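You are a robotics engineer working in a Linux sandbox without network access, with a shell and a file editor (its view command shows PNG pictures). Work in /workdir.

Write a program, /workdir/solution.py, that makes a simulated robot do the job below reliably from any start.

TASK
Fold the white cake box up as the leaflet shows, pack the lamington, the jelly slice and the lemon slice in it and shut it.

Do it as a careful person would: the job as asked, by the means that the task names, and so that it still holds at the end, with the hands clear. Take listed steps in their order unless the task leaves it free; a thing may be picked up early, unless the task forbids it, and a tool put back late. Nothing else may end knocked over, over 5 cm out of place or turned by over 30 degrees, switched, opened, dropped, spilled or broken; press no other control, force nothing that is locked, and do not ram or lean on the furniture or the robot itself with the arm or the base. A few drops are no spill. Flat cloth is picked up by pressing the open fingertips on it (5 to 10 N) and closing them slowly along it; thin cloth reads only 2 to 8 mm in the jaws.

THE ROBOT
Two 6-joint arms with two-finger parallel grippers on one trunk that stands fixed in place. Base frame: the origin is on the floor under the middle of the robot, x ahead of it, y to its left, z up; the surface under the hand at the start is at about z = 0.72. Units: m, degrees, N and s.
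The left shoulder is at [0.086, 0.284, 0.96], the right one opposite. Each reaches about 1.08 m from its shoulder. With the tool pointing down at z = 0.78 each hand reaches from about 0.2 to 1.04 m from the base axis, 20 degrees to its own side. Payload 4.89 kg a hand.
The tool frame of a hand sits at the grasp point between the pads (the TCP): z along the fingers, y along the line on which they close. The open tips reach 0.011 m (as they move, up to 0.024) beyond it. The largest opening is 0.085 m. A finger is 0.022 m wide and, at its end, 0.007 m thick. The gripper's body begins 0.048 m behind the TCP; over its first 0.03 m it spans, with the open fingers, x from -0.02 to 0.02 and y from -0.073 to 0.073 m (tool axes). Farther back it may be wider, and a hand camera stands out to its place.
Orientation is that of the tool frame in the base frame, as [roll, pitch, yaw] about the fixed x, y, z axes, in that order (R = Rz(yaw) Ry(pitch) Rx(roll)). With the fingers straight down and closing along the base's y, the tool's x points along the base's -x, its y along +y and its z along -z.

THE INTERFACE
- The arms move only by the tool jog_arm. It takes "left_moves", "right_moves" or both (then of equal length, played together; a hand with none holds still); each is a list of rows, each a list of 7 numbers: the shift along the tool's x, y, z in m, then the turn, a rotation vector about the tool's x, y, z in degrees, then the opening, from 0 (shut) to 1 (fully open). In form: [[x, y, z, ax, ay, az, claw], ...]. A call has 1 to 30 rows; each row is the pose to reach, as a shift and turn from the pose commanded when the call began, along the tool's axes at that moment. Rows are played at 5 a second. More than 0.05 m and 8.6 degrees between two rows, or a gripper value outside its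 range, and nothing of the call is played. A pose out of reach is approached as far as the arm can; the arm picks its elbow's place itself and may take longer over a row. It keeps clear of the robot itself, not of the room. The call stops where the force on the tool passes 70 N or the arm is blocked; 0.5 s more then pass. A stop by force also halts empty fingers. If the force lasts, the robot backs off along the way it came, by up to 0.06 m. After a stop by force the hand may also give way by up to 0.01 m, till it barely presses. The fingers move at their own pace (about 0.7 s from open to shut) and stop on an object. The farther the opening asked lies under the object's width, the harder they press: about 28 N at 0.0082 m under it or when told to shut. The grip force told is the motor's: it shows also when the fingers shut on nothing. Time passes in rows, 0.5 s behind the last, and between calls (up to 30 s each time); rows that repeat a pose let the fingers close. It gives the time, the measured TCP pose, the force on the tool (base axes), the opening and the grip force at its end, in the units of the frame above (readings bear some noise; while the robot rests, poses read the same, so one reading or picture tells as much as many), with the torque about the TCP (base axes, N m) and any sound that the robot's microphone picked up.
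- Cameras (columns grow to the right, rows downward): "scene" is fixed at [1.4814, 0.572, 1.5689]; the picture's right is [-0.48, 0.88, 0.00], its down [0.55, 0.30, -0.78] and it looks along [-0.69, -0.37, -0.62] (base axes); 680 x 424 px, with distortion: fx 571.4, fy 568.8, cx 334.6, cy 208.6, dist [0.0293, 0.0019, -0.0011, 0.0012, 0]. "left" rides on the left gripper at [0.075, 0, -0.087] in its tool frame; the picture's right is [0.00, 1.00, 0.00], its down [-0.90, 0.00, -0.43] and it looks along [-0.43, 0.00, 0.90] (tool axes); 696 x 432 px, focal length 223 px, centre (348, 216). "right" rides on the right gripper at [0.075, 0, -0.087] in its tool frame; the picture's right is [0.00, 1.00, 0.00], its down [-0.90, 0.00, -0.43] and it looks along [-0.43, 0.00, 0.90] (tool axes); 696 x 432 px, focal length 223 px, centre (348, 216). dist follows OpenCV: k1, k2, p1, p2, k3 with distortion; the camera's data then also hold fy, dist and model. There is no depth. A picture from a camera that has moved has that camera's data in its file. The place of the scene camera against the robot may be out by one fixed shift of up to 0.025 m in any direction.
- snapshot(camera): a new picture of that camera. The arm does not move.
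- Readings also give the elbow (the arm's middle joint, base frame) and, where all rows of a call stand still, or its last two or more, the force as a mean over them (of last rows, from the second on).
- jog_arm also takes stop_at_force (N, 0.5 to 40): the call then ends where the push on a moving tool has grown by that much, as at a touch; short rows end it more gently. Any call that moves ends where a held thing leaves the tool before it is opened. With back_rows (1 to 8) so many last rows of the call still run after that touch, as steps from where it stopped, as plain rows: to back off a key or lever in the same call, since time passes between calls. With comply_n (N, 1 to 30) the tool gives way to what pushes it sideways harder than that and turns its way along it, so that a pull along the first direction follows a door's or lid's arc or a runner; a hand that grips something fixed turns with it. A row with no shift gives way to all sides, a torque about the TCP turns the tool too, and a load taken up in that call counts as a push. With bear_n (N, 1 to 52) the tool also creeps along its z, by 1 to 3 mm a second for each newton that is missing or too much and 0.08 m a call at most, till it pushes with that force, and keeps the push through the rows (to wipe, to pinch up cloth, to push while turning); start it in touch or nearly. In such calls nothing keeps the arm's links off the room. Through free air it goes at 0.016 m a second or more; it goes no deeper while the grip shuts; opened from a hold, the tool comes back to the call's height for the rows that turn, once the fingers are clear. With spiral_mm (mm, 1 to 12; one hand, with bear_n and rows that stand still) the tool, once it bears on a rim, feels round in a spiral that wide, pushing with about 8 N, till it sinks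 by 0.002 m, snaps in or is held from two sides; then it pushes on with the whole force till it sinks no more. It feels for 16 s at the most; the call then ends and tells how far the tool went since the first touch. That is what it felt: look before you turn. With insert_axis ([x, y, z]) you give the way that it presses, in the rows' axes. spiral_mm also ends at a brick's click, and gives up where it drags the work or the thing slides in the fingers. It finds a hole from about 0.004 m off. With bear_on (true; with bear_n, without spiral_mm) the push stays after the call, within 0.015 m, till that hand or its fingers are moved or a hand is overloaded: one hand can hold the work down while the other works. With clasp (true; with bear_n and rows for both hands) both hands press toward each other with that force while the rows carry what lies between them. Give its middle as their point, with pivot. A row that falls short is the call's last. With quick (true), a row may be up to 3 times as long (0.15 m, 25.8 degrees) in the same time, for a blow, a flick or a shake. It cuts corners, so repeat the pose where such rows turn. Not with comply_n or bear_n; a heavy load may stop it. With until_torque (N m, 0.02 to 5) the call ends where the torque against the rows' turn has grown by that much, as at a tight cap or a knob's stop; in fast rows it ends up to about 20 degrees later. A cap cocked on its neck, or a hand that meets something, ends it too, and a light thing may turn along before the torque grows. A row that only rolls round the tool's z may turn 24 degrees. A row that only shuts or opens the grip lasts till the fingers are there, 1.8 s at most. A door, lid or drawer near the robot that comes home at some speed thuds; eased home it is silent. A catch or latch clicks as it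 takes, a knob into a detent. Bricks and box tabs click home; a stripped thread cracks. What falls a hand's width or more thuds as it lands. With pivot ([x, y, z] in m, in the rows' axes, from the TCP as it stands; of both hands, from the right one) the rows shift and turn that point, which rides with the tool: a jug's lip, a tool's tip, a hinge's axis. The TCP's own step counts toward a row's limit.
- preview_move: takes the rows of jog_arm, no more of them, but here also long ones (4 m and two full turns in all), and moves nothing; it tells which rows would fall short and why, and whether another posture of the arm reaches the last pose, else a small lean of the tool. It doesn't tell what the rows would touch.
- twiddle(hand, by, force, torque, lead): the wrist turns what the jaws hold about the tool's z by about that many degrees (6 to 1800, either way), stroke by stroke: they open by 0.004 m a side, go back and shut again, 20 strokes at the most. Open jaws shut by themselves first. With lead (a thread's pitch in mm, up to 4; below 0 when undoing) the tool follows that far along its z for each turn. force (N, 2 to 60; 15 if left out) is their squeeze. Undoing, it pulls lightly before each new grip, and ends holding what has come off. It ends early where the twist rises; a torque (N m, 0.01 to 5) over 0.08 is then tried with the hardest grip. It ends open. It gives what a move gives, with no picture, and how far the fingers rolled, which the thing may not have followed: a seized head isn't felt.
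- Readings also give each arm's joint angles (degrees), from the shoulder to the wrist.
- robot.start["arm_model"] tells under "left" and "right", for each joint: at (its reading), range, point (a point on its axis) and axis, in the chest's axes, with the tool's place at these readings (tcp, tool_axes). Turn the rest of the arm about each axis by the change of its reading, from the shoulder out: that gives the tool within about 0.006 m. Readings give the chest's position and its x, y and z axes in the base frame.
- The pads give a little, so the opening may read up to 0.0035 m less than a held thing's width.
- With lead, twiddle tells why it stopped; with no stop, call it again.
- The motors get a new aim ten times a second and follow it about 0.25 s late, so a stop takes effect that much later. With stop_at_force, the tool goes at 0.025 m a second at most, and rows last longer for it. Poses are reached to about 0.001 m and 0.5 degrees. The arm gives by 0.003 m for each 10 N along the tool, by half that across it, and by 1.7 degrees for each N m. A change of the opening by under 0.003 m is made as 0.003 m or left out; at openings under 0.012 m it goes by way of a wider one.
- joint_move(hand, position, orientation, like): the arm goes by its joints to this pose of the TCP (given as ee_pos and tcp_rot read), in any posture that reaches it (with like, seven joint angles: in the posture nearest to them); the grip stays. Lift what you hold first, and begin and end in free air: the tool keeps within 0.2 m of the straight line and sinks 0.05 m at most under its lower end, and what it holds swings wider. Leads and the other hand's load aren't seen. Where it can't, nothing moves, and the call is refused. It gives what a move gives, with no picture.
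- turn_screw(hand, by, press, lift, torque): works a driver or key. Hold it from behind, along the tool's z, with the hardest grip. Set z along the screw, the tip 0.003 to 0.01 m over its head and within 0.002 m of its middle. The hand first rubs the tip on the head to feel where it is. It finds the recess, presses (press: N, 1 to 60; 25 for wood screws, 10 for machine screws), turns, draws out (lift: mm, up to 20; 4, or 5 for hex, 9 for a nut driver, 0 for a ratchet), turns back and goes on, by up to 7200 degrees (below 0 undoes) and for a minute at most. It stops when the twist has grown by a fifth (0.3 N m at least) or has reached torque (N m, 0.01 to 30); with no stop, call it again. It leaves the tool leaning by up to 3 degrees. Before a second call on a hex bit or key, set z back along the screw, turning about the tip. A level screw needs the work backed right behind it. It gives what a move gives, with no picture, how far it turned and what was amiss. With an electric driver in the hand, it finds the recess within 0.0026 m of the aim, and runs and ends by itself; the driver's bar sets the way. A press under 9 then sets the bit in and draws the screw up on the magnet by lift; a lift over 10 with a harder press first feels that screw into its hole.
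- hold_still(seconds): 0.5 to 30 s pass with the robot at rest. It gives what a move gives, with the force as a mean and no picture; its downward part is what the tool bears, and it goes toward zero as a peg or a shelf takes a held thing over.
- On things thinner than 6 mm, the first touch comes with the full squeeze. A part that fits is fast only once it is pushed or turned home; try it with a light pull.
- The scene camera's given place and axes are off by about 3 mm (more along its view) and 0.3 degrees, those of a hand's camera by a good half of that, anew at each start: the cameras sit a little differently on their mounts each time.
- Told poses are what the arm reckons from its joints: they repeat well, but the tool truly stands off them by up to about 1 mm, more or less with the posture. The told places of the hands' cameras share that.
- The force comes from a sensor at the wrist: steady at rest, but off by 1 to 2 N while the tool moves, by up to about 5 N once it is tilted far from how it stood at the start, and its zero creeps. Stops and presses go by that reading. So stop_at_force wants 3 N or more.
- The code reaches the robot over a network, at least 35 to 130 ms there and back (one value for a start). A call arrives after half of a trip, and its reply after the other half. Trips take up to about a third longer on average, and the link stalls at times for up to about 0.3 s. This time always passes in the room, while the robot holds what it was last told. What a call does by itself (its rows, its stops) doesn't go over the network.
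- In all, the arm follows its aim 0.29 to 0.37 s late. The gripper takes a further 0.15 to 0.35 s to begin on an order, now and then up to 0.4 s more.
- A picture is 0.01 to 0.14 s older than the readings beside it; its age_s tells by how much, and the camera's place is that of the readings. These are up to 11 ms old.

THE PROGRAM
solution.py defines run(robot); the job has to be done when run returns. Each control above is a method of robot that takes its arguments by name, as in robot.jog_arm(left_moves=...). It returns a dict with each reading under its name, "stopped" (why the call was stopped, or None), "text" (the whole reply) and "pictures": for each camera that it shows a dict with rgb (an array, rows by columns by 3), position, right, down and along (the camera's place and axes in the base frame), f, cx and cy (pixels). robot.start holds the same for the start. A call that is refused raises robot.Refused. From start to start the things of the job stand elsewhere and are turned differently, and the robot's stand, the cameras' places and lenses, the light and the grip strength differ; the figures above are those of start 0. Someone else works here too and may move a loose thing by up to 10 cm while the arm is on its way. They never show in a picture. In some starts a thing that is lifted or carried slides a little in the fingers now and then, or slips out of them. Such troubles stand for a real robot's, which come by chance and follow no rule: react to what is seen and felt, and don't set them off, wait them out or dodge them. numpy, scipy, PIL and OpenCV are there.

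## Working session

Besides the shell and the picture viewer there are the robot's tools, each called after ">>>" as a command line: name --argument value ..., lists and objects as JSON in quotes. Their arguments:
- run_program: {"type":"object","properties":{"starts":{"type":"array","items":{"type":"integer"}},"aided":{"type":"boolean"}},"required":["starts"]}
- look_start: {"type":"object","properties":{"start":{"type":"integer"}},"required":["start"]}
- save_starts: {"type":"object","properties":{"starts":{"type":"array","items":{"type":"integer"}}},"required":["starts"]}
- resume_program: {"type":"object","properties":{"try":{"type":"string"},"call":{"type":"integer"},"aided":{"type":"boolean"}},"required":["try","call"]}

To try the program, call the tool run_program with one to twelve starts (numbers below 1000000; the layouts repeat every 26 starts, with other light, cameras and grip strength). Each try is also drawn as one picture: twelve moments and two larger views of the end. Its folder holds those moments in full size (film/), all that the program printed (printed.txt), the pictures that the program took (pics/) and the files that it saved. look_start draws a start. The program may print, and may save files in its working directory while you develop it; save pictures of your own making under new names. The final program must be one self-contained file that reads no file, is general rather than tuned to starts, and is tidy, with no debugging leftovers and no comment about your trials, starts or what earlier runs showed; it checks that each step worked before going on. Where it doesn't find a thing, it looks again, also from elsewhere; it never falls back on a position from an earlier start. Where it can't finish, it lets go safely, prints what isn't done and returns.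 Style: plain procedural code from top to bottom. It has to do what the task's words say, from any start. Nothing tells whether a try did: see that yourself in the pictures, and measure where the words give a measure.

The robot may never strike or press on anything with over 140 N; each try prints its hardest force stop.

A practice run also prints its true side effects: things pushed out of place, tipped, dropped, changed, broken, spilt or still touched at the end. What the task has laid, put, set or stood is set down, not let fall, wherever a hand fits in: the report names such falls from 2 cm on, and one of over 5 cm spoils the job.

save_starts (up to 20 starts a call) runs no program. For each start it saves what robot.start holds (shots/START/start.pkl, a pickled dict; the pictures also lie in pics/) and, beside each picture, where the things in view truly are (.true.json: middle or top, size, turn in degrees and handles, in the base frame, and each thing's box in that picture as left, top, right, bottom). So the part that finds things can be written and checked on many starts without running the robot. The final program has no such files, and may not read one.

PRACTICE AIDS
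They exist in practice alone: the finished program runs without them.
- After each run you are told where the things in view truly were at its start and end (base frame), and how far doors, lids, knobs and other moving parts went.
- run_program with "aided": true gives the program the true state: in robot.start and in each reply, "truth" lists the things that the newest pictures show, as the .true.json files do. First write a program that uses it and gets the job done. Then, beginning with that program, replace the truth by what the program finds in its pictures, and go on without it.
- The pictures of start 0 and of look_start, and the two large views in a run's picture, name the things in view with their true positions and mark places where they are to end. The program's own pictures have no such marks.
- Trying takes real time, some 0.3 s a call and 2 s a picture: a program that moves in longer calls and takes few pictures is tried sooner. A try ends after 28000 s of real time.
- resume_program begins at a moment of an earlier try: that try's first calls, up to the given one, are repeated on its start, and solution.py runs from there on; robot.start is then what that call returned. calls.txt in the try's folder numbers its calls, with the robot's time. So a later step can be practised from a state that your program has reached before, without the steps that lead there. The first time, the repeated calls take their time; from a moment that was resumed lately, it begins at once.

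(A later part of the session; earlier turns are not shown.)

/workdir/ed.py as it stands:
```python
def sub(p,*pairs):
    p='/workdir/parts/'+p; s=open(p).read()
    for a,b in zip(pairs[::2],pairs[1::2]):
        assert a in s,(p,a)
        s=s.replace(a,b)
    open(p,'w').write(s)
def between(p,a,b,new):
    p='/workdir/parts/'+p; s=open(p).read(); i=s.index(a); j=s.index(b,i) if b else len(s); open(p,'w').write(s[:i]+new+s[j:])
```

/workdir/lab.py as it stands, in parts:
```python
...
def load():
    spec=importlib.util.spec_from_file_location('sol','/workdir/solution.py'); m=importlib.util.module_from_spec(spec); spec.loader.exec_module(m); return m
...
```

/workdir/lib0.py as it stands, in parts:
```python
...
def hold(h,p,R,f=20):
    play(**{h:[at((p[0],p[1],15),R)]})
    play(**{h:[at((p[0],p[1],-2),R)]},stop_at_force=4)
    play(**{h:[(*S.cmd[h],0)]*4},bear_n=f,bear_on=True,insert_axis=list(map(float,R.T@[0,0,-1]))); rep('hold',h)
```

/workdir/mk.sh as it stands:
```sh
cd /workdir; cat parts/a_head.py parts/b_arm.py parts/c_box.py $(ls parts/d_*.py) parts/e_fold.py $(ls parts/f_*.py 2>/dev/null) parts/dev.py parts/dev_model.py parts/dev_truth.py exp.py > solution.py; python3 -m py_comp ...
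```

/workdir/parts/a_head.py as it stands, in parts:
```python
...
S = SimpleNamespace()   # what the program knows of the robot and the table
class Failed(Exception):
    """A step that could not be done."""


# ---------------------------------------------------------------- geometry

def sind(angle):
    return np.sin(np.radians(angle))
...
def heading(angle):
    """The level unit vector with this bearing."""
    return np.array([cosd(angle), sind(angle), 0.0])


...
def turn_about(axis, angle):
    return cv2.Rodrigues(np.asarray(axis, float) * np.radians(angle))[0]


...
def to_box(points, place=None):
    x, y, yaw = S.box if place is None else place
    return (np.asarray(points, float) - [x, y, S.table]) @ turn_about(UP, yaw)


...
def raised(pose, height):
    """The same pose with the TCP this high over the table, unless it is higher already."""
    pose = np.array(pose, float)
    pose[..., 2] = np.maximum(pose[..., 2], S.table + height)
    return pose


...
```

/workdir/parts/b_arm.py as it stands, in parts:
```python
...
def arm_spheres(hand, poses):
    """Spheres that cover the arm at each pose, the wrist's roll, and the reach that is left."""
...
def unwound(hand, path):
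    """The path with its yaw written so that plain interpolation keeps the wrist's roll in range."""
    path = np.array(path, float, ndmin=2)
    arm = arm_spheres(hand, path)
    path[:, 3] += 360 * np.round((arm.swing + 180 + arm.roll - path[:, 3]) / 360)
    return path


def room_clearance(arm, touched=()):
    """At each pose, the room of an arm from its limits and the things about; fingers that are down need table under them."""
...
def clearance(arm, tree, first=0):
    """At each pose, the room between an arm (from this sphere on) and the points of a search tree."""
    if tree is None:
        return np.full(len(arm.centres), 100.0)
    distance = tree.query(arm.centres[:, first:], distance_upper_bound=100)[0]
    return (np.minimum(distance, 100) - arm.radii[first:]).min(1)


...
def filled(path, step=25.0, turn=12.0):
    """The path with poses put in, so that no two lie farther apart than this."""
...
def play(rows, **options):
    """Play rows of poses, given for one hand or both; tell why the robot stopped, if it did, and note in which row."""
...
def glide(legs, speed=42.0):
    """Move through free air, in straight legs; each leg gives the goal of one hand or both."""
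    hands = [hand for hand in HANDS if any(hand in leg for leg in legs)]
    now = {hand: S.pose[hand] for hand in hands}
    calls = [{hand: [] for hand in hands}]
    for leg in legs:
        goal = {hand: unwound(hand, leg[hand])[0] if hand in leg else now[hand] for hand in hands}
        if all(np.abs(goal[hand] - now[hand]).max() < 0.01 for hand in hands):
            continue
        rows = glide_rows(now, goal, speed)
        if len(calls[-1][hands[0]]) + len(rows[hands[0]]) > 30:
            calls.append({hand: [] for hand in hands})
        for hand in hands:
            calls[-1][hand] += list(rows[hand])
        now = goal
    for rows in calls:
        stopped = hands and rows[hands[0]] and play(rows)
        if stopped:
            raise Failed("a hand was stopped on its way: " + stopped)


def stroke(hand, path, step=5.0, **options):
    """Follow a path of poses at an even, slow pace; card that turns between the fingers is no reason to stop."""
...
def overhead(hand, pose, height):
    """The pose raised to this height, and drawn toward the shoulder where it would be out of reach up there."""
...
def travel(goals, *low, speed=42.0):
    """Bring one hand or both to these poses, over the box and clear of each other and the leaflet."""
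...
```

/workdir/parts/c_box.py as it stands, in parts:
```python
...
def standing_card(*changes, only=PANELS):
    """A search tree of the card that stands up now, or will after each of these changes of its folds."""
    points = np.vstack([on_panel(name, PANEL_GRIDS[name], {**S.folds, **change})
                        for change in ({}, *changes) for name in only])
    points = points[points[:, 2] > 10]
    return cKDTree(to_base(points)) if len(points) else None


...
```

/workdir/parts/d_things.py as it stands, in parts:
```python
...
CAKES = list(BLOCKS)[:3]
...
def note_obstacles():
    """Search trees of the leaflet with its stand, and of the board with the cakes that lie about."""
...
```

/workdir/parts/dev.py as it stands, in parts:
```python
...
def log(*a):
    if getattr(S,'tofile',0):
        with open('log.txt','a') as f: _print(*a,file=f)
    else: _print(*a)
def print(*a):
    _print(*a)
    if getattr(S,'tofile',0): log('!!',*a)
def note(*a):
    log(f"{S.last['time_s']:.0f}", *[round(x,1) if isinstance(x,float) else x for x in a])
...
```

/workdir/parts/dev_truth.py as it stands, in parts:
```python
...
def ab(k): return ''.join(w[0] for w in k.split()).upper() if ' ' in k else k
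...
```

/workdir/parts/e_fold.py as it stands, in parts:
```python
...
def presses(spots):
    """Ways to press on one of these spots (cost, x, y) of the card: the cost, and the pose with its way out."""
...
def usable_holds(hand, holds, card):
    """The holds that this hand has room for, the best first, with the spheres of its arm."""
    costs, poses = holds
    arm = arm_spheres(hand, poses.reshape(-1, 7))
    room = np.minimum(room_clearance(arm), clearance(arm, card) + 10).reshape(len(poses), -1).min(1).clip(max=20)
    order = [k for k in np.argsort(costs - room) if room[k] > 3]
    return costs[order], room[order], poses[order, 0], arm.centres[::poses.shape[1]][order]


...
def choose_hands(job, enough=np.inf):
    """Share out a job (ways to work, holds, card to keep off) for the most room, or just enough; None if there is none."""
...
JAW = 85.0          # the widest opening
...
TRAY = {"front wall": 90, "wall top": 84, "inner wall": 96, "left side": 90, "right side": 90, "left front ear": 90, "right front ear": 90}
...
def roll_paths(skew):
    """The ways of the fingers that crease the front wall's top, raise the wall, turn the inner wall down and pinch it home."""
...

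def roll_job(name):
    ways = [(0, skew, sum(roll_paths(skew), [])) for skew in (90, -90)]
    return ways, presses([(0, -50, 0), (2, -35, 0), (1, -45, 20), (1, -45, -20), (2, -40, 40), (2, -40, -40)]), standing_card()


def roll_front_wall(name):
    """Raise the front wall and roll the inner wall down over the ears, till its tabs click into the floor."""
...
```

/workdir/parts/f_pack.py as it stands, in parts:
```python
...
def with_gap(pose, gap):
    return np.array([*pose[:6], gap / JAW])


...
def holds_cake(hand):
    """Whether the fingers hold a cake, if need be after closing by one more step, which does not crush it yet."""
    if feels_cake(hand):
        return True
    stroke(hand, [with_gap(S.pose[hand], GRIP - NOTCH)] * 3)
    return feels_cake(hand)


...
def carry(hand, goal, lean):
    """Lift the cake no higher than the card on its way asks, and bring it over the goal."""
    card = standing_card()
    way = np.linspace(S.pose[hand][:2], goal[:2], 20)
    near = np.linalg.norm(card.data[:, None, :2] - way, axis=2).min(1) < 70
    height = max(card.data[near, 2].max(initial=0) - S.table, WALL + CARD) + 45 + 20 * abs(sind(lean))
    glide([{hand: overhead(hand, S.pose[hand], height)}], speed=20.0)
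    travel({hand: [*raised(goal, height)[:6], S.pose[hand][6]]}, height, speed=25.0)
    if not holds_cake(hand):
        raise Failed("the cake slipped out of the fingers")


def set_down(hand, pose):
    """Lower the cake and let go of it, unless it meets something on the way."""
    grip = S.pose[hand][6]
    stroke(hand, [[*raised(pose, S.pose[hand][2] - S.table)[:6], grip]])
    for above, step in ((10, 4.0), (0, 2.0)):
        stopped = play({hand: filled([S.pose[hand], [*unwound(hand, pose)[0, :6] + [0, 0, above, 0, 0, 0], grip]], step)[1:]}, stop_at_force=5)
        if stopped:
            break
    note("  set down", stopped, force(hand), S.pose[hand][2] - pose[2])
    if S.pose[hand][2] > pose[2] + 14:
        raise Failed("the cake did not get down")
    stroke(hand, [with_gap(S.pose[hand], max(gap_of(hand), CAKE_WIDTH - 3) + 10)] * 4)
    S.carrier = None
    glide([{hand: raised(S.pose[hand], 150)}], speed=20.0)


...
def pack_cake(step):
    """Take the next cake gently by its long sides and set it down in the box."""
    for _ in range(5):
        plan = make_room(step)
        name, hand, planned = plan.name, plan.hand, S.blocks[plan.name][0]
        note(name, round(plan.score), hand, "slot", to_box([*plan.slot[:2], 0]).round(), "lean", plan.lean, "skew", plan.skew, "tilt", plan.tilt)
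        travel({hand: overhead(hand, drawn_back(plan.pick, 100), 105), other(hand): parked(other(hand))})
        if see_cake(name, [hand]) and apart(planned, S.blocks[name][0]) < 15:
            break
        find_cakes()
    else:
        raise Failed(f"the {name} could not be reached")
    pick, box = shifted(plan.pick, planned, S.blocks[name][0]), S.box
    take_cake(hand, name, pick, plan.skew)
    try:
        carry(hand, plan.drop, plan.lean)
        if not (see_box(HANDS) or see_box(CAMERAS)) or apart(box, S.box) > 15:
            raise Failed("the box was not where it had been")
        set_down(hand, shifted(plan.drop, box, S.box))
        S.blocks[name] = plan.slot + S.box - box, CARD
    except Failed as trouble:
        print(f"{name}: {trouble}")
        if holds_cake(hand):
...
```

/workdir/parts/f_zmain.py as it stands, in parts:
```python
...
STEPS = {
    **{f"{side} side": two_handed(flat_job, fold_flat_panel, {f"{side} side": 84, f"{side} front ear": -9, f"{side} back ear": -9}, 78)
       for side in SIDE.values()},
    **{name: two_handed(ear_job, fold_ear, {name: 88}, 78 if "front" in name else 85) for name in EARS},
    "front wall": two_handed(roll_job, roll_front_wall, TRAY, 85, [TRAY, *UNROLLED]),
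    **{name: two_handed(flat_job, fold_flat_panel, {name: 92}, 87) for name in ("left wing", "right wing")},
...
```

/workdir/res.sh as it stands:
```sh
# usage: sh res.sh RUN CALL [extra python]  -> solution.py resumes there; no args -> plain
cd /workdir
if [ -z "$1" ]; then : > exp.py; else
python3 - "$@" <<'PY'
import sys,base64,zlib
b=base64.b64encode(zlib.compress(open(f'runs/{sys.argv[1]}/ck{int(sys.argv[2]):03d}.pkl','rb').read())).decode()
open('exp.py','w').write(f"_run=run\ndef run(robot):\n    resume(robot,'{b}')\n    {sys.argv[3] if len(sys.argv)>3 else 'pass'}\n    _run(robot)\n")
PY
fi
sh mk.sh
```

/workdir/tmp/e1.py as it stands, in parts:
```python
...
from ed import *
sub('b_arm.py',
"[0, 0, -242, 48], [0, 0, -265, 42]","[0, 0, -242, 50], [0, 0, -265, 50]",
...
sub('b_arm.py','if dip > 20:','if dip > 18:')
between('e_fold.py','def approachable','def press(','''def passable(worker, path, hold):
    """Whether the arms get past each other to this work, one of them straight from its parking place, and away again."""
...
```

```bash
cd /workdir && cat > tmp/hs.py <<'EOF'
import sys; sys.path.insert(0,'/workdir')
import lab,pickle,numpy as np
m=lab.load(); S=m.S
for run,ck in (('045_start46',143),):
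    st,T,last=pickle.load(open(f'runs/{run}/ck{ck:03d}.pkl','rb')); vars(S).update(st); S.T=T; S.fresh=set(); S.tofile=0; S.last=last; m.note_obstacles()
    c=m.choose_hands(m.roll_job('front wall')); print(c.score,c.worker,m.to_box(c.hold[:3]),c.hold[3]-S.box[2],c.hold[4:6]@m.turn_about(m.UP,S.box[2])[:2,:2])
    arm=m.arm_spheres(c.holder,c.hold)
    for side in (79,85,90):
        card=m.standing_card({'left side':side,'right side':side},only=('left side','right side'))
        d=card.query(arm.centres[0,:12])[0]-arm.radii[:12]; print(side,d.round())
EOF
python3 tmp/hs.py; ls runs/045_start46 | head -100 | tr '\n' ' '
```

```text
1.636302185058594 left [-40.  -52.7  29.8] 270.0 [ -0. -32.]
79 [26. 18.  6. -0. 10. 26. 18.  7. -0. 10. 10. 26.]
85 [25. 16.  2. -4.  9. 25. 16.  3. -4.  9. 10. 26.]
90 [23. 13. -2. -6. 10. 23. 13. -2. -6. 10. 10. 26.]
calls.txt ck029.pkl ck050.pkl ck073.pkl ck089.pkl ck109.pkl ck126.pkl ck143.pkl ck205.pkl ck236.pkl ck264.pkl film film.png keep001.pkl keep002.pkl keep003.pkl keep004.pkl keep005.pkl keep006.pkl keep007.pkl keep008.pkl keep009.pkl keep010.pkl keep011.pkl keep012.pkl keep013.pkl keep014.pkl keep015.pkl keep016.pkl keep017.pkl keep018.pkl keep019.pkl keep020.pkl keep021.pkl keep022.pkl keep023.pkl keep024.pkl keep025.pkl keep026.pkl keep027.pkl keep028.pkl keep029.pkl keep030.pkl keep031.pkl keep032.pkl keep033.pkl keep034.pkl keep035.pkl keep036.pkl keep037.pkl keep038.pkl keep039.pkl keep040.pkl keep041.pkl keep042.pkl keep043.pkl keep044.pkl keep045.pkl keep046.pkl keep047.pkl keep048.pkl keep049.pkl keep050.pkl keep051.pkl keep052.pkl keep053.pkl keep054.pkl keep055.pkl log.txt pics printed.txt solution.py 
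```

```bash
cd /workdir
cat > tmp/hs2.py <<'EOF'
import sys; sys.path.insert(0,'/workdir')
import lab,pickle,numpy as np,glob,re,os
from multiprocessing import Pool
def one(run):
    m=lab.load(); S=m.S; out=[]
    jobs={'side':m.flat_job,'wing':m.flat_job,'flap':m.flat_job,'ear':m.ear_job,'front wall':m.roll_job,'back wall':m.raising_job,'lid':m.shutting_job}
    for l in open(run+'/log.txt'):
        g=re.match(r'\d+ CHECKPOINT (.*) (\d+)$',l.strip())
        if not g or g[1]=='cakes': continue
        st,T,last=pickle.load(open(f'{run}/ck{int(g[2]):03d}.pkl','rb')); vars(S).update(st); S.T=T; S.fresh=set(); S.tofile=0; S.last=last; m.note_obstacles()
        job=[j for k,j in jobs.items() if g[1].endswith(k)][0](g[1])
        c=m.choose_hands(job)
        if c is None: out.append(f'{m.ab(g[1])}:none'); continue
        arm=m.arm_spheres(c.holder,[c.hold,m.raised(c.hold,90)])
        out.append(f"{m.ab(g[1])}:{c.score:.0f}/{m.clearance(arm,job[2]).min():.0f}")
    return os.path.basename(run)+' '+' '.join(out)
for l in Pool(2).imap(one,sorted(glob.glob('runs/045_*'))): print(l,flush=True)
EOF
OMP_NUM_THREADS=1 timeout 550 python3 tmp/hs2.py
```

```text
045_start40 LS:13/28 RS:none LFE:17/14 RFE:11/11 LBE:17/9 RBE:13/8 FW:12/9 LW:14/28 RW:11/7 flap:11/17 BW:none lid:-2/2
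045_start41 LS:14/28 RS:-1/-5 LFE:13/28 RFE:18/22 LBE:5/3 RBE:14/8 FW:17/12 LW:12/28 RW:none flap:17/28 BW:none lid:4/10
045_start42 LS:13/28 RS:4/-1 LFE:8/28 RFE:none LBE:17/10 RBE:3/-4 FW:17/11 LW:14/28 RW:12/7 flap:17/28 BW:1/-4 lid:4/10
045_start45 LS:14/28 RS:8/2 LFE:none RFE:18/20 LBE:17/9 RBE:17/9 FW:17/10 LW:14/28 RW:8/4 flap:17/28 BW:14/12 lid:5/7
045_start46 LS:14/28 RS:9/3 LFE:13/12 RFE:16/28 LBE:16/8 RBE:17/9 FW:2/-1 FW:1/-2 FW:0/-3 FW:none
045_start47 LS:14/28 RS:9/3 LFE:18/17 RFE:0/-1 LBE:17/9 RBE:17/9 FW:17/11 LW:3/28 RW:12/7 flap:16/14 BW:14/12 lid:none
045_start49 LS:14/28 RS:8/2 LFE:18/17 RFE:17/18 LBE:13/6 RBE:none FW:16/10 LW:14/28 RW:12/7 flap:7/28 BW:none lid:0/2
045_start50 LS:13/28 RS:none LFE:18/16 RFE:14/11 LBE:17/9 RBE:15/8 FW:17/12 LW:14/28 RW:12/7 flap:none BW:13/8 lid:-0/4
045_start51 LS:14/28 RS:8/2 LFE:18/17 RFE:17/17 LBE:17/10 RBE:15/9 FW:17/12 LW:6/28 RW:12/7 flap:none BW:8/4 lid:4/10
045_start64 LS:13/28 RS:none LFE:18/17 RFE:15/15 LBE:15/15 RBE:8/9 FW:17/11 LW:13/28 RW:4/4 flap:16/28 BW:2/2 lid:none
045_start70 LS:13/28 RS:none LFE:13/12 RFE:18/11 LBE:9/4 RBE:17/9 FW:16/10 LW:13/28 RW:none flap:17/28 BW:14/12 lid:4/7
045_start89 LS:12/28 RS:4/-1 LFE:5/21 RFE:none LBE:17/9 RBE:16/8 FW:17/11 LW:14/28 RW:9/5 flap:17/28 BW:14/12 lid:4/10
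```

```bash
cd /workdir && for s in 40 47 64; do echo == $s; awk '/CHECKPOINT cakes/{p=1} /CHECKPOINT lid/{p=0} p' runs/045_start$s/log.txt | cut -c1-210 | grep -v "see#.* [lr]* *[01]\.[0-9][0-9]/" | head -48; done
```

```text
== 40
715 CHECKPOINT cakes 291
715 lamington 22 left slot [  -2.   31. -720.] lean 24 skew 0 tilt 0
722   see#65 lamington [1009.5  166.5  -14.5] base 10 score 1.00 err [-1.5  0.5  0.5] z [0.73, 0.756] tilt 0
736   grip 35.6 [1.4, 2.0, 2.2, 2.4]
747   grip 35.6 [1.4, 1.7, 1.6, 1.4]
754   set down stopped in row 5 (left hand): the force on the tool changed by as much as was asked; the commanded pose now lies on the row's line, as far along as the tool got [-0.6  1.2 -0.1] -0.1
759   see#68 lamington [585.1  -2.7  76.5] base 3.0 score 1.00 err [-0.1  0.7 -0.5] z [0.723, 0.749] tilt 0
759 CHECKPOINT cakes 316
759 jelly slice 24 left slot [ -33.  -34. -720.] lean 24 skew 0 tilt 0
765   see#69 jelly slice [984.   96.5 -21.5] base 10 score 1.00 err [ 1.  -1.5  0.5] z [0.73, 0.755] tilt 0
780   grip 35.6 [1.2, 1.3, 0.7, 1.1]
   >> ['stopped in row 1 (left hand): the held thing left the tool; the commanded pose is now the measured one']
!! jelly slice: a hand was stopped on its way: stopped in row 1 (left hand): the held thing left the tool; the commanded pose is now the measured one
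785   grip 35.6 [1.1, 1.2, 1.1, 1.4]
792   grip 35.6 [1.1, 0.9, 1.1, 1.4]
798   set down None [-0.5  0.4 -1.1] 0.0
808   see#71 jelly slice [994.  108.  -56.5] base 10 score 0.00 err [ -7.  -12.   35.5] z [0.73, 0.755] tilt 0
812   see#73 jelly slice [986.   96.  -21.5] base 10 score 1.00 err [1.  0.  0.5] z [0.73, 0.755] tilt 0
812 CHECKPOINT cakes 349
812 jelly slice 24 left slot [ -33.  -34. -720.] lean 24 skew 0 tilt 0
816   see#74 jelly slice [986.   96.5 -21.5] base 10 score 1.00 err [ 1.  -0.5  0.5] z [0.73, 0.755] tilt 0
   >> ['stopped in row 3 (left hand): the held thing left the tool; the commanded pose is now the measured one']
832   grip 35.6 [1.4, 1.8, 1.2, 1.2]
844   grip 35.6 [1.1, 1.4, 0.5, 1.8]
853   set down None [-0.4 -0.4 -0.9] 0.0
857   see#77 jelly slice [534.   44.6 -15.5] base 3.0 score 1.00 err [-1.   0.4  0.5] z [0.723, 0.748] tilt 0
857 CHECKPOINT cakes 375
857 lemon slice 28 left slot [  29.  -34. -720.] lean 24 skew 0 tilt 0
863   see#78 lemon slice [962.5  24.  -16.5] base 10 score 1.00 err [-0.5  0.   0.5] z [0.73, 0.753] tilt 0
877   grip 35.6 [1.7, 1.8, 2.0, 2.1]
889   grip 35.6 [1.2, 1.7, 1.7, 1.5]
896   set down None [ 1.2 -0.7  0.8] 0.0
900   see#81 lemon slice [513.9 -17.4 -14.5] base 3.0 score 1.00 err [ 0.1 -0.6 -0.5] z [0.723, 0.746] tilt 0
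== 47
680 CHECKPOINT cakes 271
680 lamington 27 left slot [ -33.    0. -720.] lean 0 skew 0 tilt 0
686   see#65 lamington [801.5 178.   35.5] base 10 score 1.00 err [-3.5 -1.   0.5] z [0.73, 0.756] tilt 0
   >> ['stopped in row 3 (left hand): the held thing left the tool; the commanded pose is now the measured one']
703   grip 36.3 [0.1, 0.0, 0.1, 0.1]
   >> ['stopped in row 3 (left hand): the held thing left the tool; the commanded pose is now the measured one']
711   grip 32.6 [2.2, 1.9, 2.1, 1.7]
722   grip 32.6 [2.6, 2.1, 2.7, 2.0]
730   set down None [ 0.8 -0.2  0.6] 0.0
734   see#68 lamington [ 700.9 -186.1  -14.5] base 3.0 score 1.00 err [-2.9  0.1  0.5] z [0.723, 0.749] tilt 0
734 CHECKPOINT cakes 303
734 jelly slice 30 left slot [  32.  -31. -720.] lean 0 skew 0 tilt 0
741   see#69 jelly slice [762.  242.   28.5] base 10 score 1.00 err [-4.  -1.   0.5] z [0.73, 0.755] tilt 0
757   grip 35.2 [1.2, 0.8, 0.7, 1.0]
   >> ['stopped in row 1 (left hand): the held thing left the tool; the commanded pose is now the measured one']
!! jelly slice: a hand was stopped on its way: stopped in row 1 (left hand): the held thing left the tool; the commanded pose is now the measured one
762   grip 35.2 [0.5, 0.8, 1.5, 1.3]
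770   grip 35.2 [1.2, 0.6, 0.7, 1.4]
776   set down None [ 1.2  0.2 -0.1] 0.0
788   see#71 jelly slice [737.5 264.5 -86.5] base 10 score 0.00 err [ 20.5 -24.5 -65.5] z [0.73, 0.755] tilt 0
792   see#73 jelly slice [758.  239.5  28.5] base 10 score 1.00 err [ 0.   0.5 -0.5] z [0.73, 0.755] tilt 0
792 CHECKPOINT cakes 336
792 jelly slice 28 left slot [  32.  -31. -720.] lean 0 skew 0 tilt 0
800   see#74 jelly slice [762.  240.5  29.5] base 10 score 1.00 err [-4.  -0.5 -1.5] z [0.73, 0.755] tilt 0
814   grip 35.2 [1.2, 0.8, 0.4, 0.6]
821   grip 32.9 [2.0, 2.5, 2.1, 2.0]
836   grip 32.9 [2.0, 1.6, 2.1, 1.9]
843   set down None [ 1.1  0.1 -0.4] 0.0
847   see#77 jelly slice [ 750.2 -131.    75.5] base 3.0 score 1.00 err [-1.2  2.  -0.5] z [0.723, 0.748] tilt 0
847 CHECKPOINT cakes 367
847 lemon slice 31 left slot [  32.   31. -720.] lean 0 skew 0 tilt 0
859   see#78 lemon slice [721.5 306.5  34.5] base 10 score 1.00 err [-2.5 -1.5 -0.5] z [0.73, 0.753] tilt 0
874   grip 35.5 [1.6, 2.0, 1.1, 1.4]
889   grip 35.5 [1.3, 1.6, 0.4, 1.5]
896   set down None [ 0.9  0.5 -0.2] 0.0
901   see#81 lemon slice [ 690.6 -114.1   75.5] base 3.0 score 1.00 err [-1.6  1.1 -0.5] z [0.723, 0.746] tilt 0
== 64
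744 CHECKPOINT cakes 294
744 lamington 24 left slot [  29.   28. -720.] lean 12 skew 0 tilt 0
750   see#63 lamington [985.5 206.5 -13.5] base 10 score 1.00 err [-0.5 -0.5 -0.5] z [0.73, 0.756] tilt 0
764   grip 34.8 [2.1, 2.0, 2.2, 1.6]
774   grip 34.8 [2.5, 1.6, 1.6, 1.6]
781   set down None [-0.7  0.2  1. ] 0.0
786   see#66 lamington [672.4 196.2 -81.5] base 3.0 score 0.94 err [-0.4 -0.2 -0.5] z [0.723, 0.749] tilt 0
786 CHECKPOINT cakes 319
786 jelly slice 24 left slot [ -36.   31. -720.] lean -12 skew 0 tilt 0
798   see#67 jelly slice [962.  134.  -20.5] base 10 score 1.00 err [ 0.   1.  -0.5] z [0.73, 0.755] tilt 0
812   grip 34.8 [2.1, 1.7, 1.3, 2.4]
   >> ['stopped in row 8 (left hand): the held thing left the tool; the commanded pose is now the measured one']
!! jelly slice: a hand was stopped on its way: stopped in row 8 (left hand): the held thing left the tool; the commanded pose is now the measured one
820   grip 34.8 [2.0, 2.0, 1.7, 1.2]
827   grip 34.8 [0.9, 1.1, 2.0, 1.6]
834   set down stopped in row 5 (left hand): the force on the tool changed by as much as was asked; the commanded pose now lies on the row's line, as far along as the tool got [ 0.1 -0.1 -0.6] 2.0
843   see#69 jelly slice [960.5 132.5 -20.5] base 10 score 1.00 err [ 1.5  1.5 -0.5] z [0.73, 0.755] tilt 0
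843 CHECKPOINT cakes 352
843 jelly slice 21 left slot [ -36.   31. -720.] lean 12 skew 0 tilt 0
849   see#70 jelly slice [961.  134.5 -20.5] base 10 score 0.99 err [ 1.  -0.5 -0.5] z [0.73, 0.755] tilt 0
863   grip 35.7 [0.8, 1.6, 1.9, 1.8]
874   grip 35.7 [1.1, 1.1, 0.8, 0.9]
881   set down None [-1.   0.1 -0.5] 0.0
886   see#73 jelly slice [604.1 189.    7.5] base 3.0 score 1.00 err [-0.1  1.  -0.5] z [0.723, 0.748] tilt 0
886 CHECKPOINT cakes 377
886 lemon slice 29 left slot [ -36.  -31. -720.] lean 18 skew 0 tilt 0
894   see#74 lemon slice [937.5  64.5 -16.5] base 10 score 1.00 err [ 1.5 -0.5  0.5] z [0.73, 0.753] tilt 0
908   grip 35.1 [1.4, 1.5, 0.9, 0.8]
920   grip 35.1 [0.8, 1.4, 1.9, 1.3]
926   set down None [-0.7  0.2 -0.7] 0.0
931   see#77 lemon slice [611.  127.8   7.5] base 3.0 score 1.00 err [ 1.   1.2 -0.5] z [0.723, 0.746] tilt 0
```

```bash
cd /workdir && python3 - <<'EOF'
from ed import *
sub('e_fold.py',"room = np.minimum(room_clearance(arm), clearance(arm, card) + 10).reshape(len(poses), -1).min(1).clip(max=20)",
 "room = np.minimum(room_clearance(arm), 3 + 2 * clearance(arm, card)).reshape(len(poses), -1).min(1).clip(max=20)")
sub('e_fold.py','''def roll_job(name):
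    ways = [(0, skew, sum(roll_paths(skew), [])) for skew in (90, -90)]
    return ways, presses([(0, -50, 0), (2, -35, 0), (1, -45, 20), (1, -45, -20), (2, -40, 40), (2, -40, -40)]), standing_card()
''','''def roll_job(name):
    """The wall's top draws the sides upright by their ears, so the holding hand must leave them room to come in."""
    ways = [(0, skew, sum(roll_paths(skew), [])) for skew in (90, -90)]
    spots = [(0, -50, 0), (2, -35, 0), (1, -45, 20), (1, -45, -20), (2, -40, 30), (2, -40, -30), (2, -40, 45), (2, -40, -45)]
    return ways, presses(spots), standing_card({"left side": 95, "right side": 95})
''')
sub('a_head.py','''    """A step that could not be done."""
''','''    """A step that could not be done."""


class Loose(Failed):
    """A move that the robot broke off, since it no longer felt what the fingers held."""
''')
sub('b_arm.py','''            raise Failed("a hand was stopped on its way: " + stopped)''','''            raise (Loose if "left the tool" in stopped else Failed)("a hand was stopped on its way: " + stopped)''')
sub('f_pack.py','''    glide([{hand: overhead(hand, S.pose[hand], height)}], speed=20.0)
    travel({hand: [*raised(goal, height)[:6], S.pose[hand][6]]}, height, speed=25.0)
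    if not holds_cake(hand):
        raise Failed("the cake slipped out of the fingers")
''','''    for _ in range(5):
        try:
            glide([{hand: overhead(hand, S.pose[hand], height)}], speed=20.0)
            travel({hand: [*raised(goal, height)[:6], S.pose[hand][6]]}, height, speed=25.0)
            arrived = True
        except Loose:
            arrived = False
        if not holds_cake(hand):
            raise Failed("the cake slipped out of the fingers")
        if arrived:
            return
    raise Failed("the cake does not sit safely in the fingers")
''')
sub('f_pack.py','''        stopped = play({hand: filled([S.pose[hand], [*unwound(hand, pose)[0, :6] + [0, 0, above, 0, 0, 0], grip]], step)[1:]}, stop_at_force=5)
        if stopped:
            break
''','''        stopped = stroke(hand, [[*pose[:6] + [0, 0, above, 0, 0, 0], grip]], step, stop_at_force=5)
        if stopped:
            break
''')
EOF
sh res.sh && grep -n "def stroke" -A14 parts/b_arm.py | head -20 && (OMP_NUM_THREADS=1 timeout 570 python3 fake.py > tmp/fake_all.txt 2>&1; cut -c1-200 tmp/fake_all.txt)
```

```text
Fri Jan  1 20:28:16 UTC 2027
213:def stroke(hand, path, step=5.0, **options):
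214-    """Follow a path of poses at an even, slow pace; card that turns between the fingers is no reason to stop."""
215-    rows = filled([S.pose[hand], *unwound(hand, path)], step, 7.0)[1:]
216-    for _ in range(8):
217-        stopped = play({hand: rows}, **options)
218-        if not stopped or "left the tool" not in stopped:
219-            break
220-        rows = filled([S.pose[hand], *rows[S.row:]], step, 7.0)[1:]
221-    if stopped and "stop_at_force" not in options:
222-        raise Failed("a hand was stopped at work: " + stopped)
223-    return stopped
224-
225-
226-def resync(hands=HANDS):
227-    """In free air: take over the measured pose where a push has left the commanded one unknown."""
== 0 calls 215 pics 61 sim 631 cpu 15 {'leaf': (9, 594, '', ''), 'mut': (12, 610, '', ''), 'spare': (30, 486, '', '')}

== 1 calls 232 pics 65 sim 664 cpu 66 {'leaf': (6, 467, '', ''), 'mut': (8, 86, '', ''), 'spare': (14, 505, '', '')}
   142 better place right front ear [637.  49. -32.] 7 of 10 152 (array([610.,  40., -17.]), 'left')
   445 better place back wall [610.  40. -17.] 2 of 3 151 (array([550.,   0., -77.]), 'left')
   571 travel dip 5.7 3
== 2 calls 227 pics 65 sim 658 cpu 64 {'leaf': (8, 620, '', ''), 'mut': (3, 640, '', ''), 'spare': (30, 512, '', '')}
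   65 better place right side [620.  78.  13.] 6 of 12 151 (array([550., 160.,  13.]), 'left')
   344 better place left wing [550. 160.  13.] 5 of 6 153 (array([550.,  40., -92.]), 'left')
== 3 calls 225 pics 63 sim 638 cpu 330 {'leaf': (3, 485, '', ''), 'mut': (13, 74, '', ''), 'spare': (9, 562, '', '')}
   137 better place right front ear [667.   8. -43.] 9 of 10 153 (array([ 550.,    0., -148.]), 'left')
   608 better place lid [ 550.    0. -148.] 0 of 1 701 None
   lid: the hands have no room
   616 better place lid [ 550.    0. -148.] 0 of 1 701 None
   lid: the hands have no room
   623 better place lid [ 550.    0. -148.] 0 of 1 701 None
   lid: the hands have no room
   629 better place lid [ 550.    0. -148.] 0 of 1 701 None
   lid: the hands have no room
   Stopped: lid did not come right. Not done: lid.
== 4 calls 222 pics 63 sim 654 cpu 316 {'leaf': (8, 451, '', ''), 'spare': (23, 103, '', ''), 'mut': (8, 116, '', '')}
   261 better place front wall [721. 145. -74.] 6 of 7 151 (array([ 520.,   40., -149.]), 'left')
   626 better place lid [ 520.   40. -149.] 0 of 1 701 None
   lid: the hands have no room
   635 better place lid [ 520.   40. -149.] 0 of 1 701 None
   lid: the hands have no room
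   640 better place lid [ 520.   40. -149.] 0 of 1 701 None
   lid: the hands have no room
   646 better place lid [ 520.   40. -149.] 0 of 1 701 None
   lid: the hands have no room
   Stopped: lid did not come right. Not done: lid.
== 5 calls 209 pics 61 sim 604 cpu 16 {'leaf': (24, 91, '', ''), 'mut': (12, 580, '', ''), 'spare': (30, 496, '', '')}

== 6 calls 229 pics 65 sim 652 cpu 66 {'leaf': (28, 0, '', ''), 'mut': (12, 627, '', ''), 'spare': (21, 419, '', '')}
   61 better place right side [ 679. -128.    3.] 9 of 12 151 (array([550.,   0., -27.]), 'left')
   438 better place back wall [550.   0. -27.] 2 of 3 151 (array([550.,   0., -72.]), 'left')
== 7 calls 234 pics 63 sim 698 cpu 119 {'leaf': (11, 655, '', ''), 'mut': (3, 674, '', ''), 'spare': (29, 525, '', '')}
   165 better place right front ear [747. 223. -27.] 9 of 10 153 (array([ 490.,   80., -147.]), 'left')
   645 better place lid [ 490.   80. -147.] 0 of 1 701 None
```

```bash
cd /workdir && python3 - <<'EOF'
from ed import *
sub('e_fold.py',"room = np.minimum(room_clearance(arm), 3 + 2 * clearance(arm, card)).reshape(len(poses), -1).min(1).clip(max=20)",
 "room = np.minimum(room_clearance(arm), clearance(arm, card) + 10).reshape(len(poses), -1).min(1).clip(max=20)")
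sub('e_fold.py','standing_card({"left side": 95, "right side": 95})','standing_card({"left side": 102, "right side": 102})')
EOF
sh res.sh; (OMP_NUM_THREADS=1 timeout 1200 python3 fake.py > tmp/fake_all.txt 2>&1; cut -c1-200 tmp/fake_all.txt)
```

```text
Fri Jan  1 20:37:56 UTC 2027
== 0 calls 213 pics 61 sim 624 cpu 19 {'leaf': (9, 587, '', ''), 'mut': (12, 603, '', ''), 'spare': (30, 479, '', '')}

== 1 calls 230 pics 65 sim 661 cpu 58 {'leaf': (6, 461, '', ''), 'mut': (9, 75, '', ''), 'spare': (14, 503, '', '')}
   135 better place right front ear [637.  49. -32.] 7 of 10 152 (array([610.,  40., -17.]), 'left')
   436 better place back wall [610.  40. -17.] 3 of 3 11 (array([550.,   0., -77.]), 'left')
   568 travel dip 5.7 3
== 2 calls 235 pics 65 sim 690 cpu 51 {'leaf': (5, 479, '', ''), 'mut': (9, 98, '', ''), 'spare': (30, 511, '', '')}
   65 better place right side [620.  78.  13.] 11 of 12 153 (array([610., 120.,  13.]), 'left')
   616 better place lid [610. 120.  13.] 1 of 1 2 (array([550.,   0.,  13.]), 'left')
== 3 calls 237 pics 65 sim 674 cpu 53 {'leaf': (3, 488, '', ''), 'mut': (13, 74, '', ''), 'spare': (9, 565, '', '')}
   137 better place right front ear [667.   8. -43.] 9 of 10 153 (array([ 550.,    0., -148.]), 'left')
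   611 better place lid [ 550.    0. -148.] 1 of 1 6 (array([ 550.,    0., -118.]), 'left')
== 4 calls 224 pics 63 sim 653 cpu 32 {'leaf': (17, 370, '', ''), 'spare': (23, 103, '', ''), 'mut': (8, 116, '', '')}
   261 better place front wall [721. 145. -74.] 7 of 7 99 (array([610.,   0., -14.]), 'left')
== 5 calls 209 pics 61 sim 604 cpu 17 {'leaf': (24, 91, '', ''), 'mut': (12, 580, '', ''), 'spare': (30, 496, '', '')}

== 6 calls 229 pics 65 sim 652 cpu 46 {'leaf': (28, 0, '', ''), 'mut': (12, 627, '', ''), 'spare': (21, 419, '', '')}
   61 better place right side [ 679. -128.    3.] 9 of 12 151 (array([550.,   0., -27.]), 'left')
   438 better place back wall [550.   0. -27.] 3 of 3 11 (array([550.,   0., -72.]), 'left')
== 7 calls 234 pics 63 sim 696 cpu 41 {'leaf': (11, 655, '', ''), 'mut': (13, 91, '', ''), 'spare': (29, 525, '', '')}
   165 better place right front ear [747. 223. -27.] 10 of 10 145 (array([ 490.,   80., -147.]), 'left')
== 8 calls 232 pics 65 sim 690 cpu 56 {'leaf': (5, 650, '', ''), 'spare': (25, 516, '', ''), 'mut': (13, 81, '', '')}
   144 better place right front ear [685.  86. -85.] 9 of 10 151 (array([ 520.,   80., -130.]), 'left')
   627 better place lid [ 520.   80. -130.] 1 of 1 3 (array([ 550.,    0., -115.]), 'left')
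== 9 calls 218 pics 63 sim 634 cpu 27 {'leaf': (28, 0, '', ''), 'spare': (21, 128, '', ''), 'mut': (9, 80, '', '')}
   139 better place right front ear [ 807. -166.   65.] 10 of 10 56 (array([ 610., -160.,  110.]), 'left')
== 10 calls 229 pics 65 sim 655 cpu 63 {'leaf': (23, 577, '', ''), 'spare': (24, 37, '', ''), 'mut': (12, 473, '', '')}
   102 better place left front ear [744. -10. -73.] 8 of 11 153 (array([580.,   0., -13.]), 'left')
   443 better place back wall [580.   0. -13.] 3 of 3 13 (array([550.,   0., -73.]), 'left')
== 11 calls 226 pics 63 sim 662 cpu 22 {'leaf': (26, 84, '', ''), 'mut': (9, 84, '', ''), 'spare': (18, 130, '', '')}
   153 better place right front ear [ 766. -252.  104.] 10 of 10 11 (array([550.,   0., 104.]), 'left')
== 12 calls 249 pics 65 sim 717 cpu 49 {'leaf': (9, 439, '', ''), 'mut': (6, 439, '', ''), 'spare': (28, 35, '', '')}
   73 better place right side [630. 122.   8.] 11 of 12 152 (array([640., 160.,   8.]), 'left')
   644 better place lid [640. 160.   8.] 1 of 1 2 (array([550.,  40.,   8.]), 'left')
== 13 calls 217 pics 63 sim 622 cpu 30 {'leaf': (28, 0, '', ''), 'mut': (12, 600, '', ''), 'spare': (29, 512, '', '')}
   100 better place left front ear [ 807. -226.   44.] 11 of 11 66 (array([670., -40., 104.]), 'left')
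== 14 calls 228 pics 65 sim 664 cpu 51 {'leaf': (3, 624, '', ''), 'mut': (10, 433, '', ''), 'spare': (34, 597, '', '')}
   70 better place right side [680.  43. -13.] 9 of 12 156 (array([580., 120., -13.]), 'left')
   451 better place back wall [580. 120. -13.] 3 of 3 19 (array([ 550.,    0., -103.]), 'left')
== 15 calls 231 pics 65 sim 665 cpu 39 {'leaf': (28, 0, '', ''), 'spare': (27, 356, '', ''), 'mut': (12, 643, '', '')}
   63 better place right side [ 834. -195.   65.] 6 of 12 152 (array([ 670., -200.,   50.]), 'left')
   333 better place left wing [ 670. -200.   50.] 6 of 6 7 (array([610., -40., 110.]), 'left')
   382 travel dip 6.6 9
== 16 calls 230 pics 63 sim 667 cpu 31 {'leaf': (16, 78, '', ''), 'mut': (9, 78, '', ''), 'spare': (28, 543, '', '')}
   148 better place right front ear [671.  44. -30.] 10 of 10 77 (array([610.,   0., -15.]), 'left')
== 18 calls 234 pics 67 sim 663 cpu 49 {'leaf': (28, 0, '', ''), 'spare': (19, 639, '', ''), 'mut': (12, 212, '', '')}
   62 better place right side [ 866. -181.   66.] 7 of 12 155 (array([ 700., -120.,  -54.]), 'right')
   376 better place right wing [ 700. -120.  -54.] 2 of 5 152 (array([ 790., -200.,  -54.]), 'left')
   458 better place back wall [ 790. -200.  -54.] 3 of 3 15 (array([670., -40.,  66.]), 'left')
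== 19 calls 218 pics 63 sim 626 cpu 24 {'leaf': (28, 0, '', ''), 'mut': (12, 604, '', ''), 'spare': (26, 406, '', '')}
   104 better place left front ear [ 765. -241.   45.] 11 of 11 49 (array([640., -80., 105.]), 'left')
== 20 calls 217 pics 63 sim 622 cpu 20 {'leaf': (11, 274, '', ''), 'mut': (8, 600, '', ''), 'spare': (29, 486, '', '')}
   244 better place front wall [582.  28. -67.] 7 of 7 9 (array([550.,  40., -82.]), 'left')
== 21 calls 221 pics 63 sim 636 cpu 17 {'leaf': (21, 154, '', ''), 'mut': (8, 155, '', ''), 'spare': (12, 561, '', '')}
   563 better place lid [ 700. -149.   74.] 1 of 1 2 (array([550.,   0.,  74.]), 'left')
== 22 calls 234 pics 65 sim 656 cpu 49 {'leaf': (3, 575, '', ''), 'mut': (11, 425, '', ''), 'spare': (3, 574, '', '')}
   65 better place right side [609. -41. -11.] 9 of 12 154 (array([580.,   0., -11.]), 'left')
   435 better place back wall [580.   0. -11.] 3 of 3 13 (array([550.,   0., -71.]), 'left')
== 23 calls 228 pics 63 sim 667 cpu 25 {'leaf': (8, 255, '', ''), 'mut': (12, 640, '', ''), 'spare': (14, 580, '', '')}
   221 better place right back ear [650. 108.  32.] 8 of 8 46 (array([610.,   0., -13.]), 'left')
== 24 calls 225 pics 65 sim 651 cpu 45 {'leaf': (12, 246, '', ''), 'spare': (23, 502, '', ''), 'mut': (12, 256, '', '')}
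   66 better place right side [755.  82. -20.] 9 of 12 152 (array([550.,  80.,  40.]), 'left')
   435 better place back wall [550.  80.  40.] 3 of 3 39 (array([490.,   0.,  85.]), 'left')
== 25 calls 217 pics 63 sim 625 cpu 31 {'leaf': (23, 93, '', ''), 'mut': (12, 445, '', ''), 'spare': (18, 445, '', '')}
   376 better place flap [503.  59.  33.] 4 of 4 124 (array([640.,   0.,   3.]), 'left')
```

```bash
cd /workdir && cat > tmp/inject.py <<'EOF'
# dev: injected troubles
_rng=None; _armed={}
_checkpoint=checkpoint
def checkpoint(name):
    global _rng
    _checkpoint(name)
    if _rng is None:
        _rng=np.random.default_rng(int(abs(S.box[0])*10))
        _armed['steps']=set(_rng.choice([n for n in STEPS if n!='cakes'],3,replace=False)); _armed['cake']=list(_rng.permutation(['moved','slip','box']))
        note('INJECT plan',_armed)
    def shift(): return np.r_[_rng.uniform(50,100)*heading(_rng.uniform(0,360))[:2],_rng.uniform(-20,20)]
    if name in _armed['steps']:
        _armed['steps'].discard(name); d=shift(); S.box=S.box+d; note('INJECT box',d)
    if name=='cakes' and _armed['cake'] and len(S.packed)==3-len(_armed['cake']):
        kind=_armed['cake'].pop(0); cake=[n for n in CAKES if n not in S.packed][0]; d=shift(); note('INJECT',kind,cake,d)
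        if kind=='moved': S.blocks[cake]=(S.blocks[cake][0]+d,S.blocks[cake][1]); note_obstacles()
        if kind=='box': _armed['box']=d
        if kind=='slip': _armed['slip']=1
_carry=carry
def carry(hand,goal,lean):
    if _armed.pop('slip',0):
        g=S.pose[hand][6]*JAW
        stroke(hand,[S.pose[hand]+[6,4,16,0,0,0,0]]); stroke(hand,[with_gap(S.pose[hand],48)]*4); stroke(hand,[S.pose[hand]+[0,0,30,0,0,0,0]]); stroke(hand,[with_gap(S.pose[hand],g)]*4)
    _carry(hand,goal,lean)
_packing_plan=STEPS['cakes'].work
def _work(step):
    if 'box' in _armed: S.box=S.box+_armed.pop('box')*[0.6,0.6,1]; note_obstacles()
    _packing_plan(step)
STEPS['cakes'].work=_work
EOF
cp tmp/inject.py exp.py && sh mk.sh && sed -n 1,131p parts/d_things.py
```

```text
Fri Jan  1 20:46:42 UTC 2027


# ---------------------------------------------------------------- seeing the other things

# Length, width and height of the blocks on the table.
BLOCKS = {"lamington": (70, 38, 26), "jelly slice": (70, 38, 25), "lemon slice": (70, 38, 23), "board": (100, 240, 10)}
CAKES = list(BLOCKS)[:3]
BOARD_TOP = BLOCKS["board"][2]
# The leaflet leans back; in its frame x is the way that it faces.
LEAFLET = np.array([[96, 210, 2], [96, -210, 2], [-38, -210, 265], [-38, 210, 265]], float)


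def tints(view, blur=0.7):
    """For each pixel: red over green and green over blue, both as logarithms."""
    red, green, blue = cv2.split(np.log(cv2.GaussianBlur(view.rgb, (0, 0), blur) + 5))
    return red - green, green - blue


def likeness(name, view):
    """For each pixel, from 0 to 1, how much it looks like this block."""
    red, yellow = tints(view)
    if name == "lamington":
        grain = cv2.cornerMinEigenVal(np.log(view.light + 20), 5)
        speckle = cv2.medianBlur(np.sqrt(np.maximum(grain, 0)), 5)
        like = np.clip([(speckle - 0.015) / 0.035, (0.65 - np.add(*tints(view, 2.0))) / 0.2], 0, 1).prod(0)
        like = cv2.GaussianBlur(cv2.erode(like, np.ones((3, 3))), (0, 0), 1.0)
    else:
        like = {"jelly slice": (red - 2 * yellow + 0.1) / 0.9, "lemon slice": (yellow - red - 0.15) / 0.3,
                "board": (yellow - red + 0.2) / 0.25}[name]
    return np.where(view.free, np.clip(like, 0, 1), 0.2)


def block_probes(name, views, base, gap, near=None):
    """Probes just inside and outside a block's outline; near a known place they allow for the sides that show."""
    length, width, height = BLOCKS[name]
    rows = outline_points(both_halves([(length / 2, width / 2), (-length / 2, width / 2)]), 2 + gap)
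    edge, out = rows[:, 0] + (base + height) * UP, rows[:, 2]
    probes = []
    for view in views:
        rim = edge.copy()
        if near is not None:
            rim[((to_box(eye(view)[0], near) - edge) * out).sum(1) > 0, 2] = base
        inner = rim if name == "lamington" else edge       # only the lamington's sides are like its top
        probes.append((view, likeness(name, view), np.vstack([inner - gap * out, rim + gap * out]), np.repeat([1, -1], len(edge)) / len(edge)))
    return probes


def search_block(name, views, base, middle, reach):
    """The place of a block that stands at this height within reach of a point, and how plainly the best view shows it."""
    places = place_grid((*middle[:2], 0), (reach, reach, 82.5), (10, 10, 15))
    place, _ = best_place(block_probes(name, views, base, 9), places[on_table(places[:, :2]) > -20])
    for gap, span, step in ((5, (28, 28, 15), (4, 4, 3)), (2.5, (8, 8, 4), (2, 2, 2)), (1.2, (3, 3, 3), (0.5, 0.5, 1))):
        place, _ = best_place(block_probes(name, views, base, gap, place), place_grid(place, span, step))
    ample, plain = 0.8 if name == "lamington" else 0.35, 0.0     # glare washes the colours out, but not the coconut
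    for view, image, points, _ in block_probes(name, views, base, 6, place):
        pixels = project(view, placed(points, place[None])).reshape(2, -1, 2)
        contrast = np.subtract(*sample(image, pixels)) * sample(view.free, pixels).min(0)
        plain = max(plain, np.clip(contrast / ample, -1, 1).mean())
    return place, plain


def leaflet_edges(place):
    """The function that lists the edges of the leaflet for a view."""
    corners = to_base(LEAFLET, place)
    share = np.linspace(0.04, 0.96, 24)[:, None]
    points = np.vstack([a + (b - a) * share for a, b in zip(corners, np.roll(corners, -1, 0))])
    along = np.repeat(np.roll(corners, -1, 0) - corners, len(share), 0)
    along /= np.linalg.norm(along, axis=1, keepdims=True)
    outward = np.stack([along, -np.roll(along, -len(share), 0)], 1)
    return lambda view, test: (points, outward, np.ones(len(points), bool))


def search_leaflet(views):
    """The place of the leaflet: the one white sheet of its size besides the blank."""
    points, outward, _ = leaflet_edges((0, 0, 0))(None, True)
    points, outward = to_box(points[::3], (0, 0, 0)), outward[::3, 1]
    points = np.vstack([points - 60 * outward, points - 20 * outward, points + 25 * outward])
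    probes = []
    for view in views:
        image = view.white.copy()
        for _, _, _, outline in PANELS.values():
            cv2.fillPoly(image, [project(view, to_base(np.pad(outline, ((0, 0), (0, 1))))).astype(np.int32)], 0)
        probes.append((view, image, points, np.repeat([0.5, 0.5, -1], len(outward))))
    places = place_grid((800, 0, 0), (450, 600, 175), (25, 25, 10))
    place, _ = best_place(probes, places[on_table(places[:, :2]) > 0])
    place, _ = best_place(probes, place_grid(place, (30, 30, 10), (6, 6, 2)))
    place, found = fit_edges(views, leaflet_edges, place, (20, 20, 8))
    return place, sum(f.hit.sum() for f in found)


def find_table(views):
    """The near right and far left corners of the table's top, which has the colour that lies round the blank."""
    cells = place_grid((800, 0, 0), (700, 900, 0), (10, 10, 1)).reshape(-1, 141, 3) + [0, 0, S.table]
    hues = []
    for view in views:
        pixels = project(view, cells)
        red, yellow = (sample(tint, pixels) for tint in tints(view, 1.5))
        hues.append(np.where((sample(view.free, pixels) > 0.99) & (red + yellow > 0.35), np.arctan2(yellow, red), np.nan))
    hues = np.array(hues)
    by_blank = np.linalg.norm(cells - to_base((0, 0, 0)), axis=2) < 250
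    votes = np.nansum(np.sign(0.22 - np.abs(hues - np.nanmedian(hues[:, by_blank]))), 0).clip(-2, 2) - 0.1
    total = np.pad(votes.cumsum(0).cumsum(1), (1, 0))
    best = (-np.inf, None)
    for low, high in itertools.combinations(range(len(total)), 2):
        strip = total[high] - total[low]
        gain = strip - np.minimum.accumulate(strip)
        if gain.max() > best[0]:
            best = (gain.max(), [cells[low, strip[:gain.argmax() + 1].argmin(), :2], cells[high - 1, gain.argmax() - 1, :2]])
    return np.array(best[1])


def on_table(points):
    """How far each point lies inside the table's edges."""
    return np.minimum(points[..., :2] - S.corners[0], S.corners[1] - points[..., :2]).min(-1)


def block_top(name):
    """Points all over the top of a block."""
    length, width, height = BLOCKS[name]
    return np.mgrid[-length / 2:length / 2:11j, -width / 2:width / 2:complex(width // 9 + 1), :1].reshape(3, -1).T + height * UP


def note_obstacles():
    """Search trees of the leaflet with its stand, and of the board with the cakes that lie about."""
    share = np.linspace(0, 1, 22)[:, None]
    sheet = np.vstack([np.linspace(a, b, 30) for a, b in zip(LEAFLET[0] * share + LEAFLET[3] * (1 - share),
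                                                             LEAFLET[1] * share + LEAFLET[2] * (1 - share))])
    S.obstacles = {"leaflet": cKDTree(to_base(np.vstack([sheet, sheet[::3] * [1.4, 1, 0] - [38, 0, 0]]), S.leaflet))}
    for name, (place, base) in S.blocks.items():
        if name not in S.packed:
            S.obstacles[name] = cKDTree(to_base(block_top(name) + base * UP, place))
```

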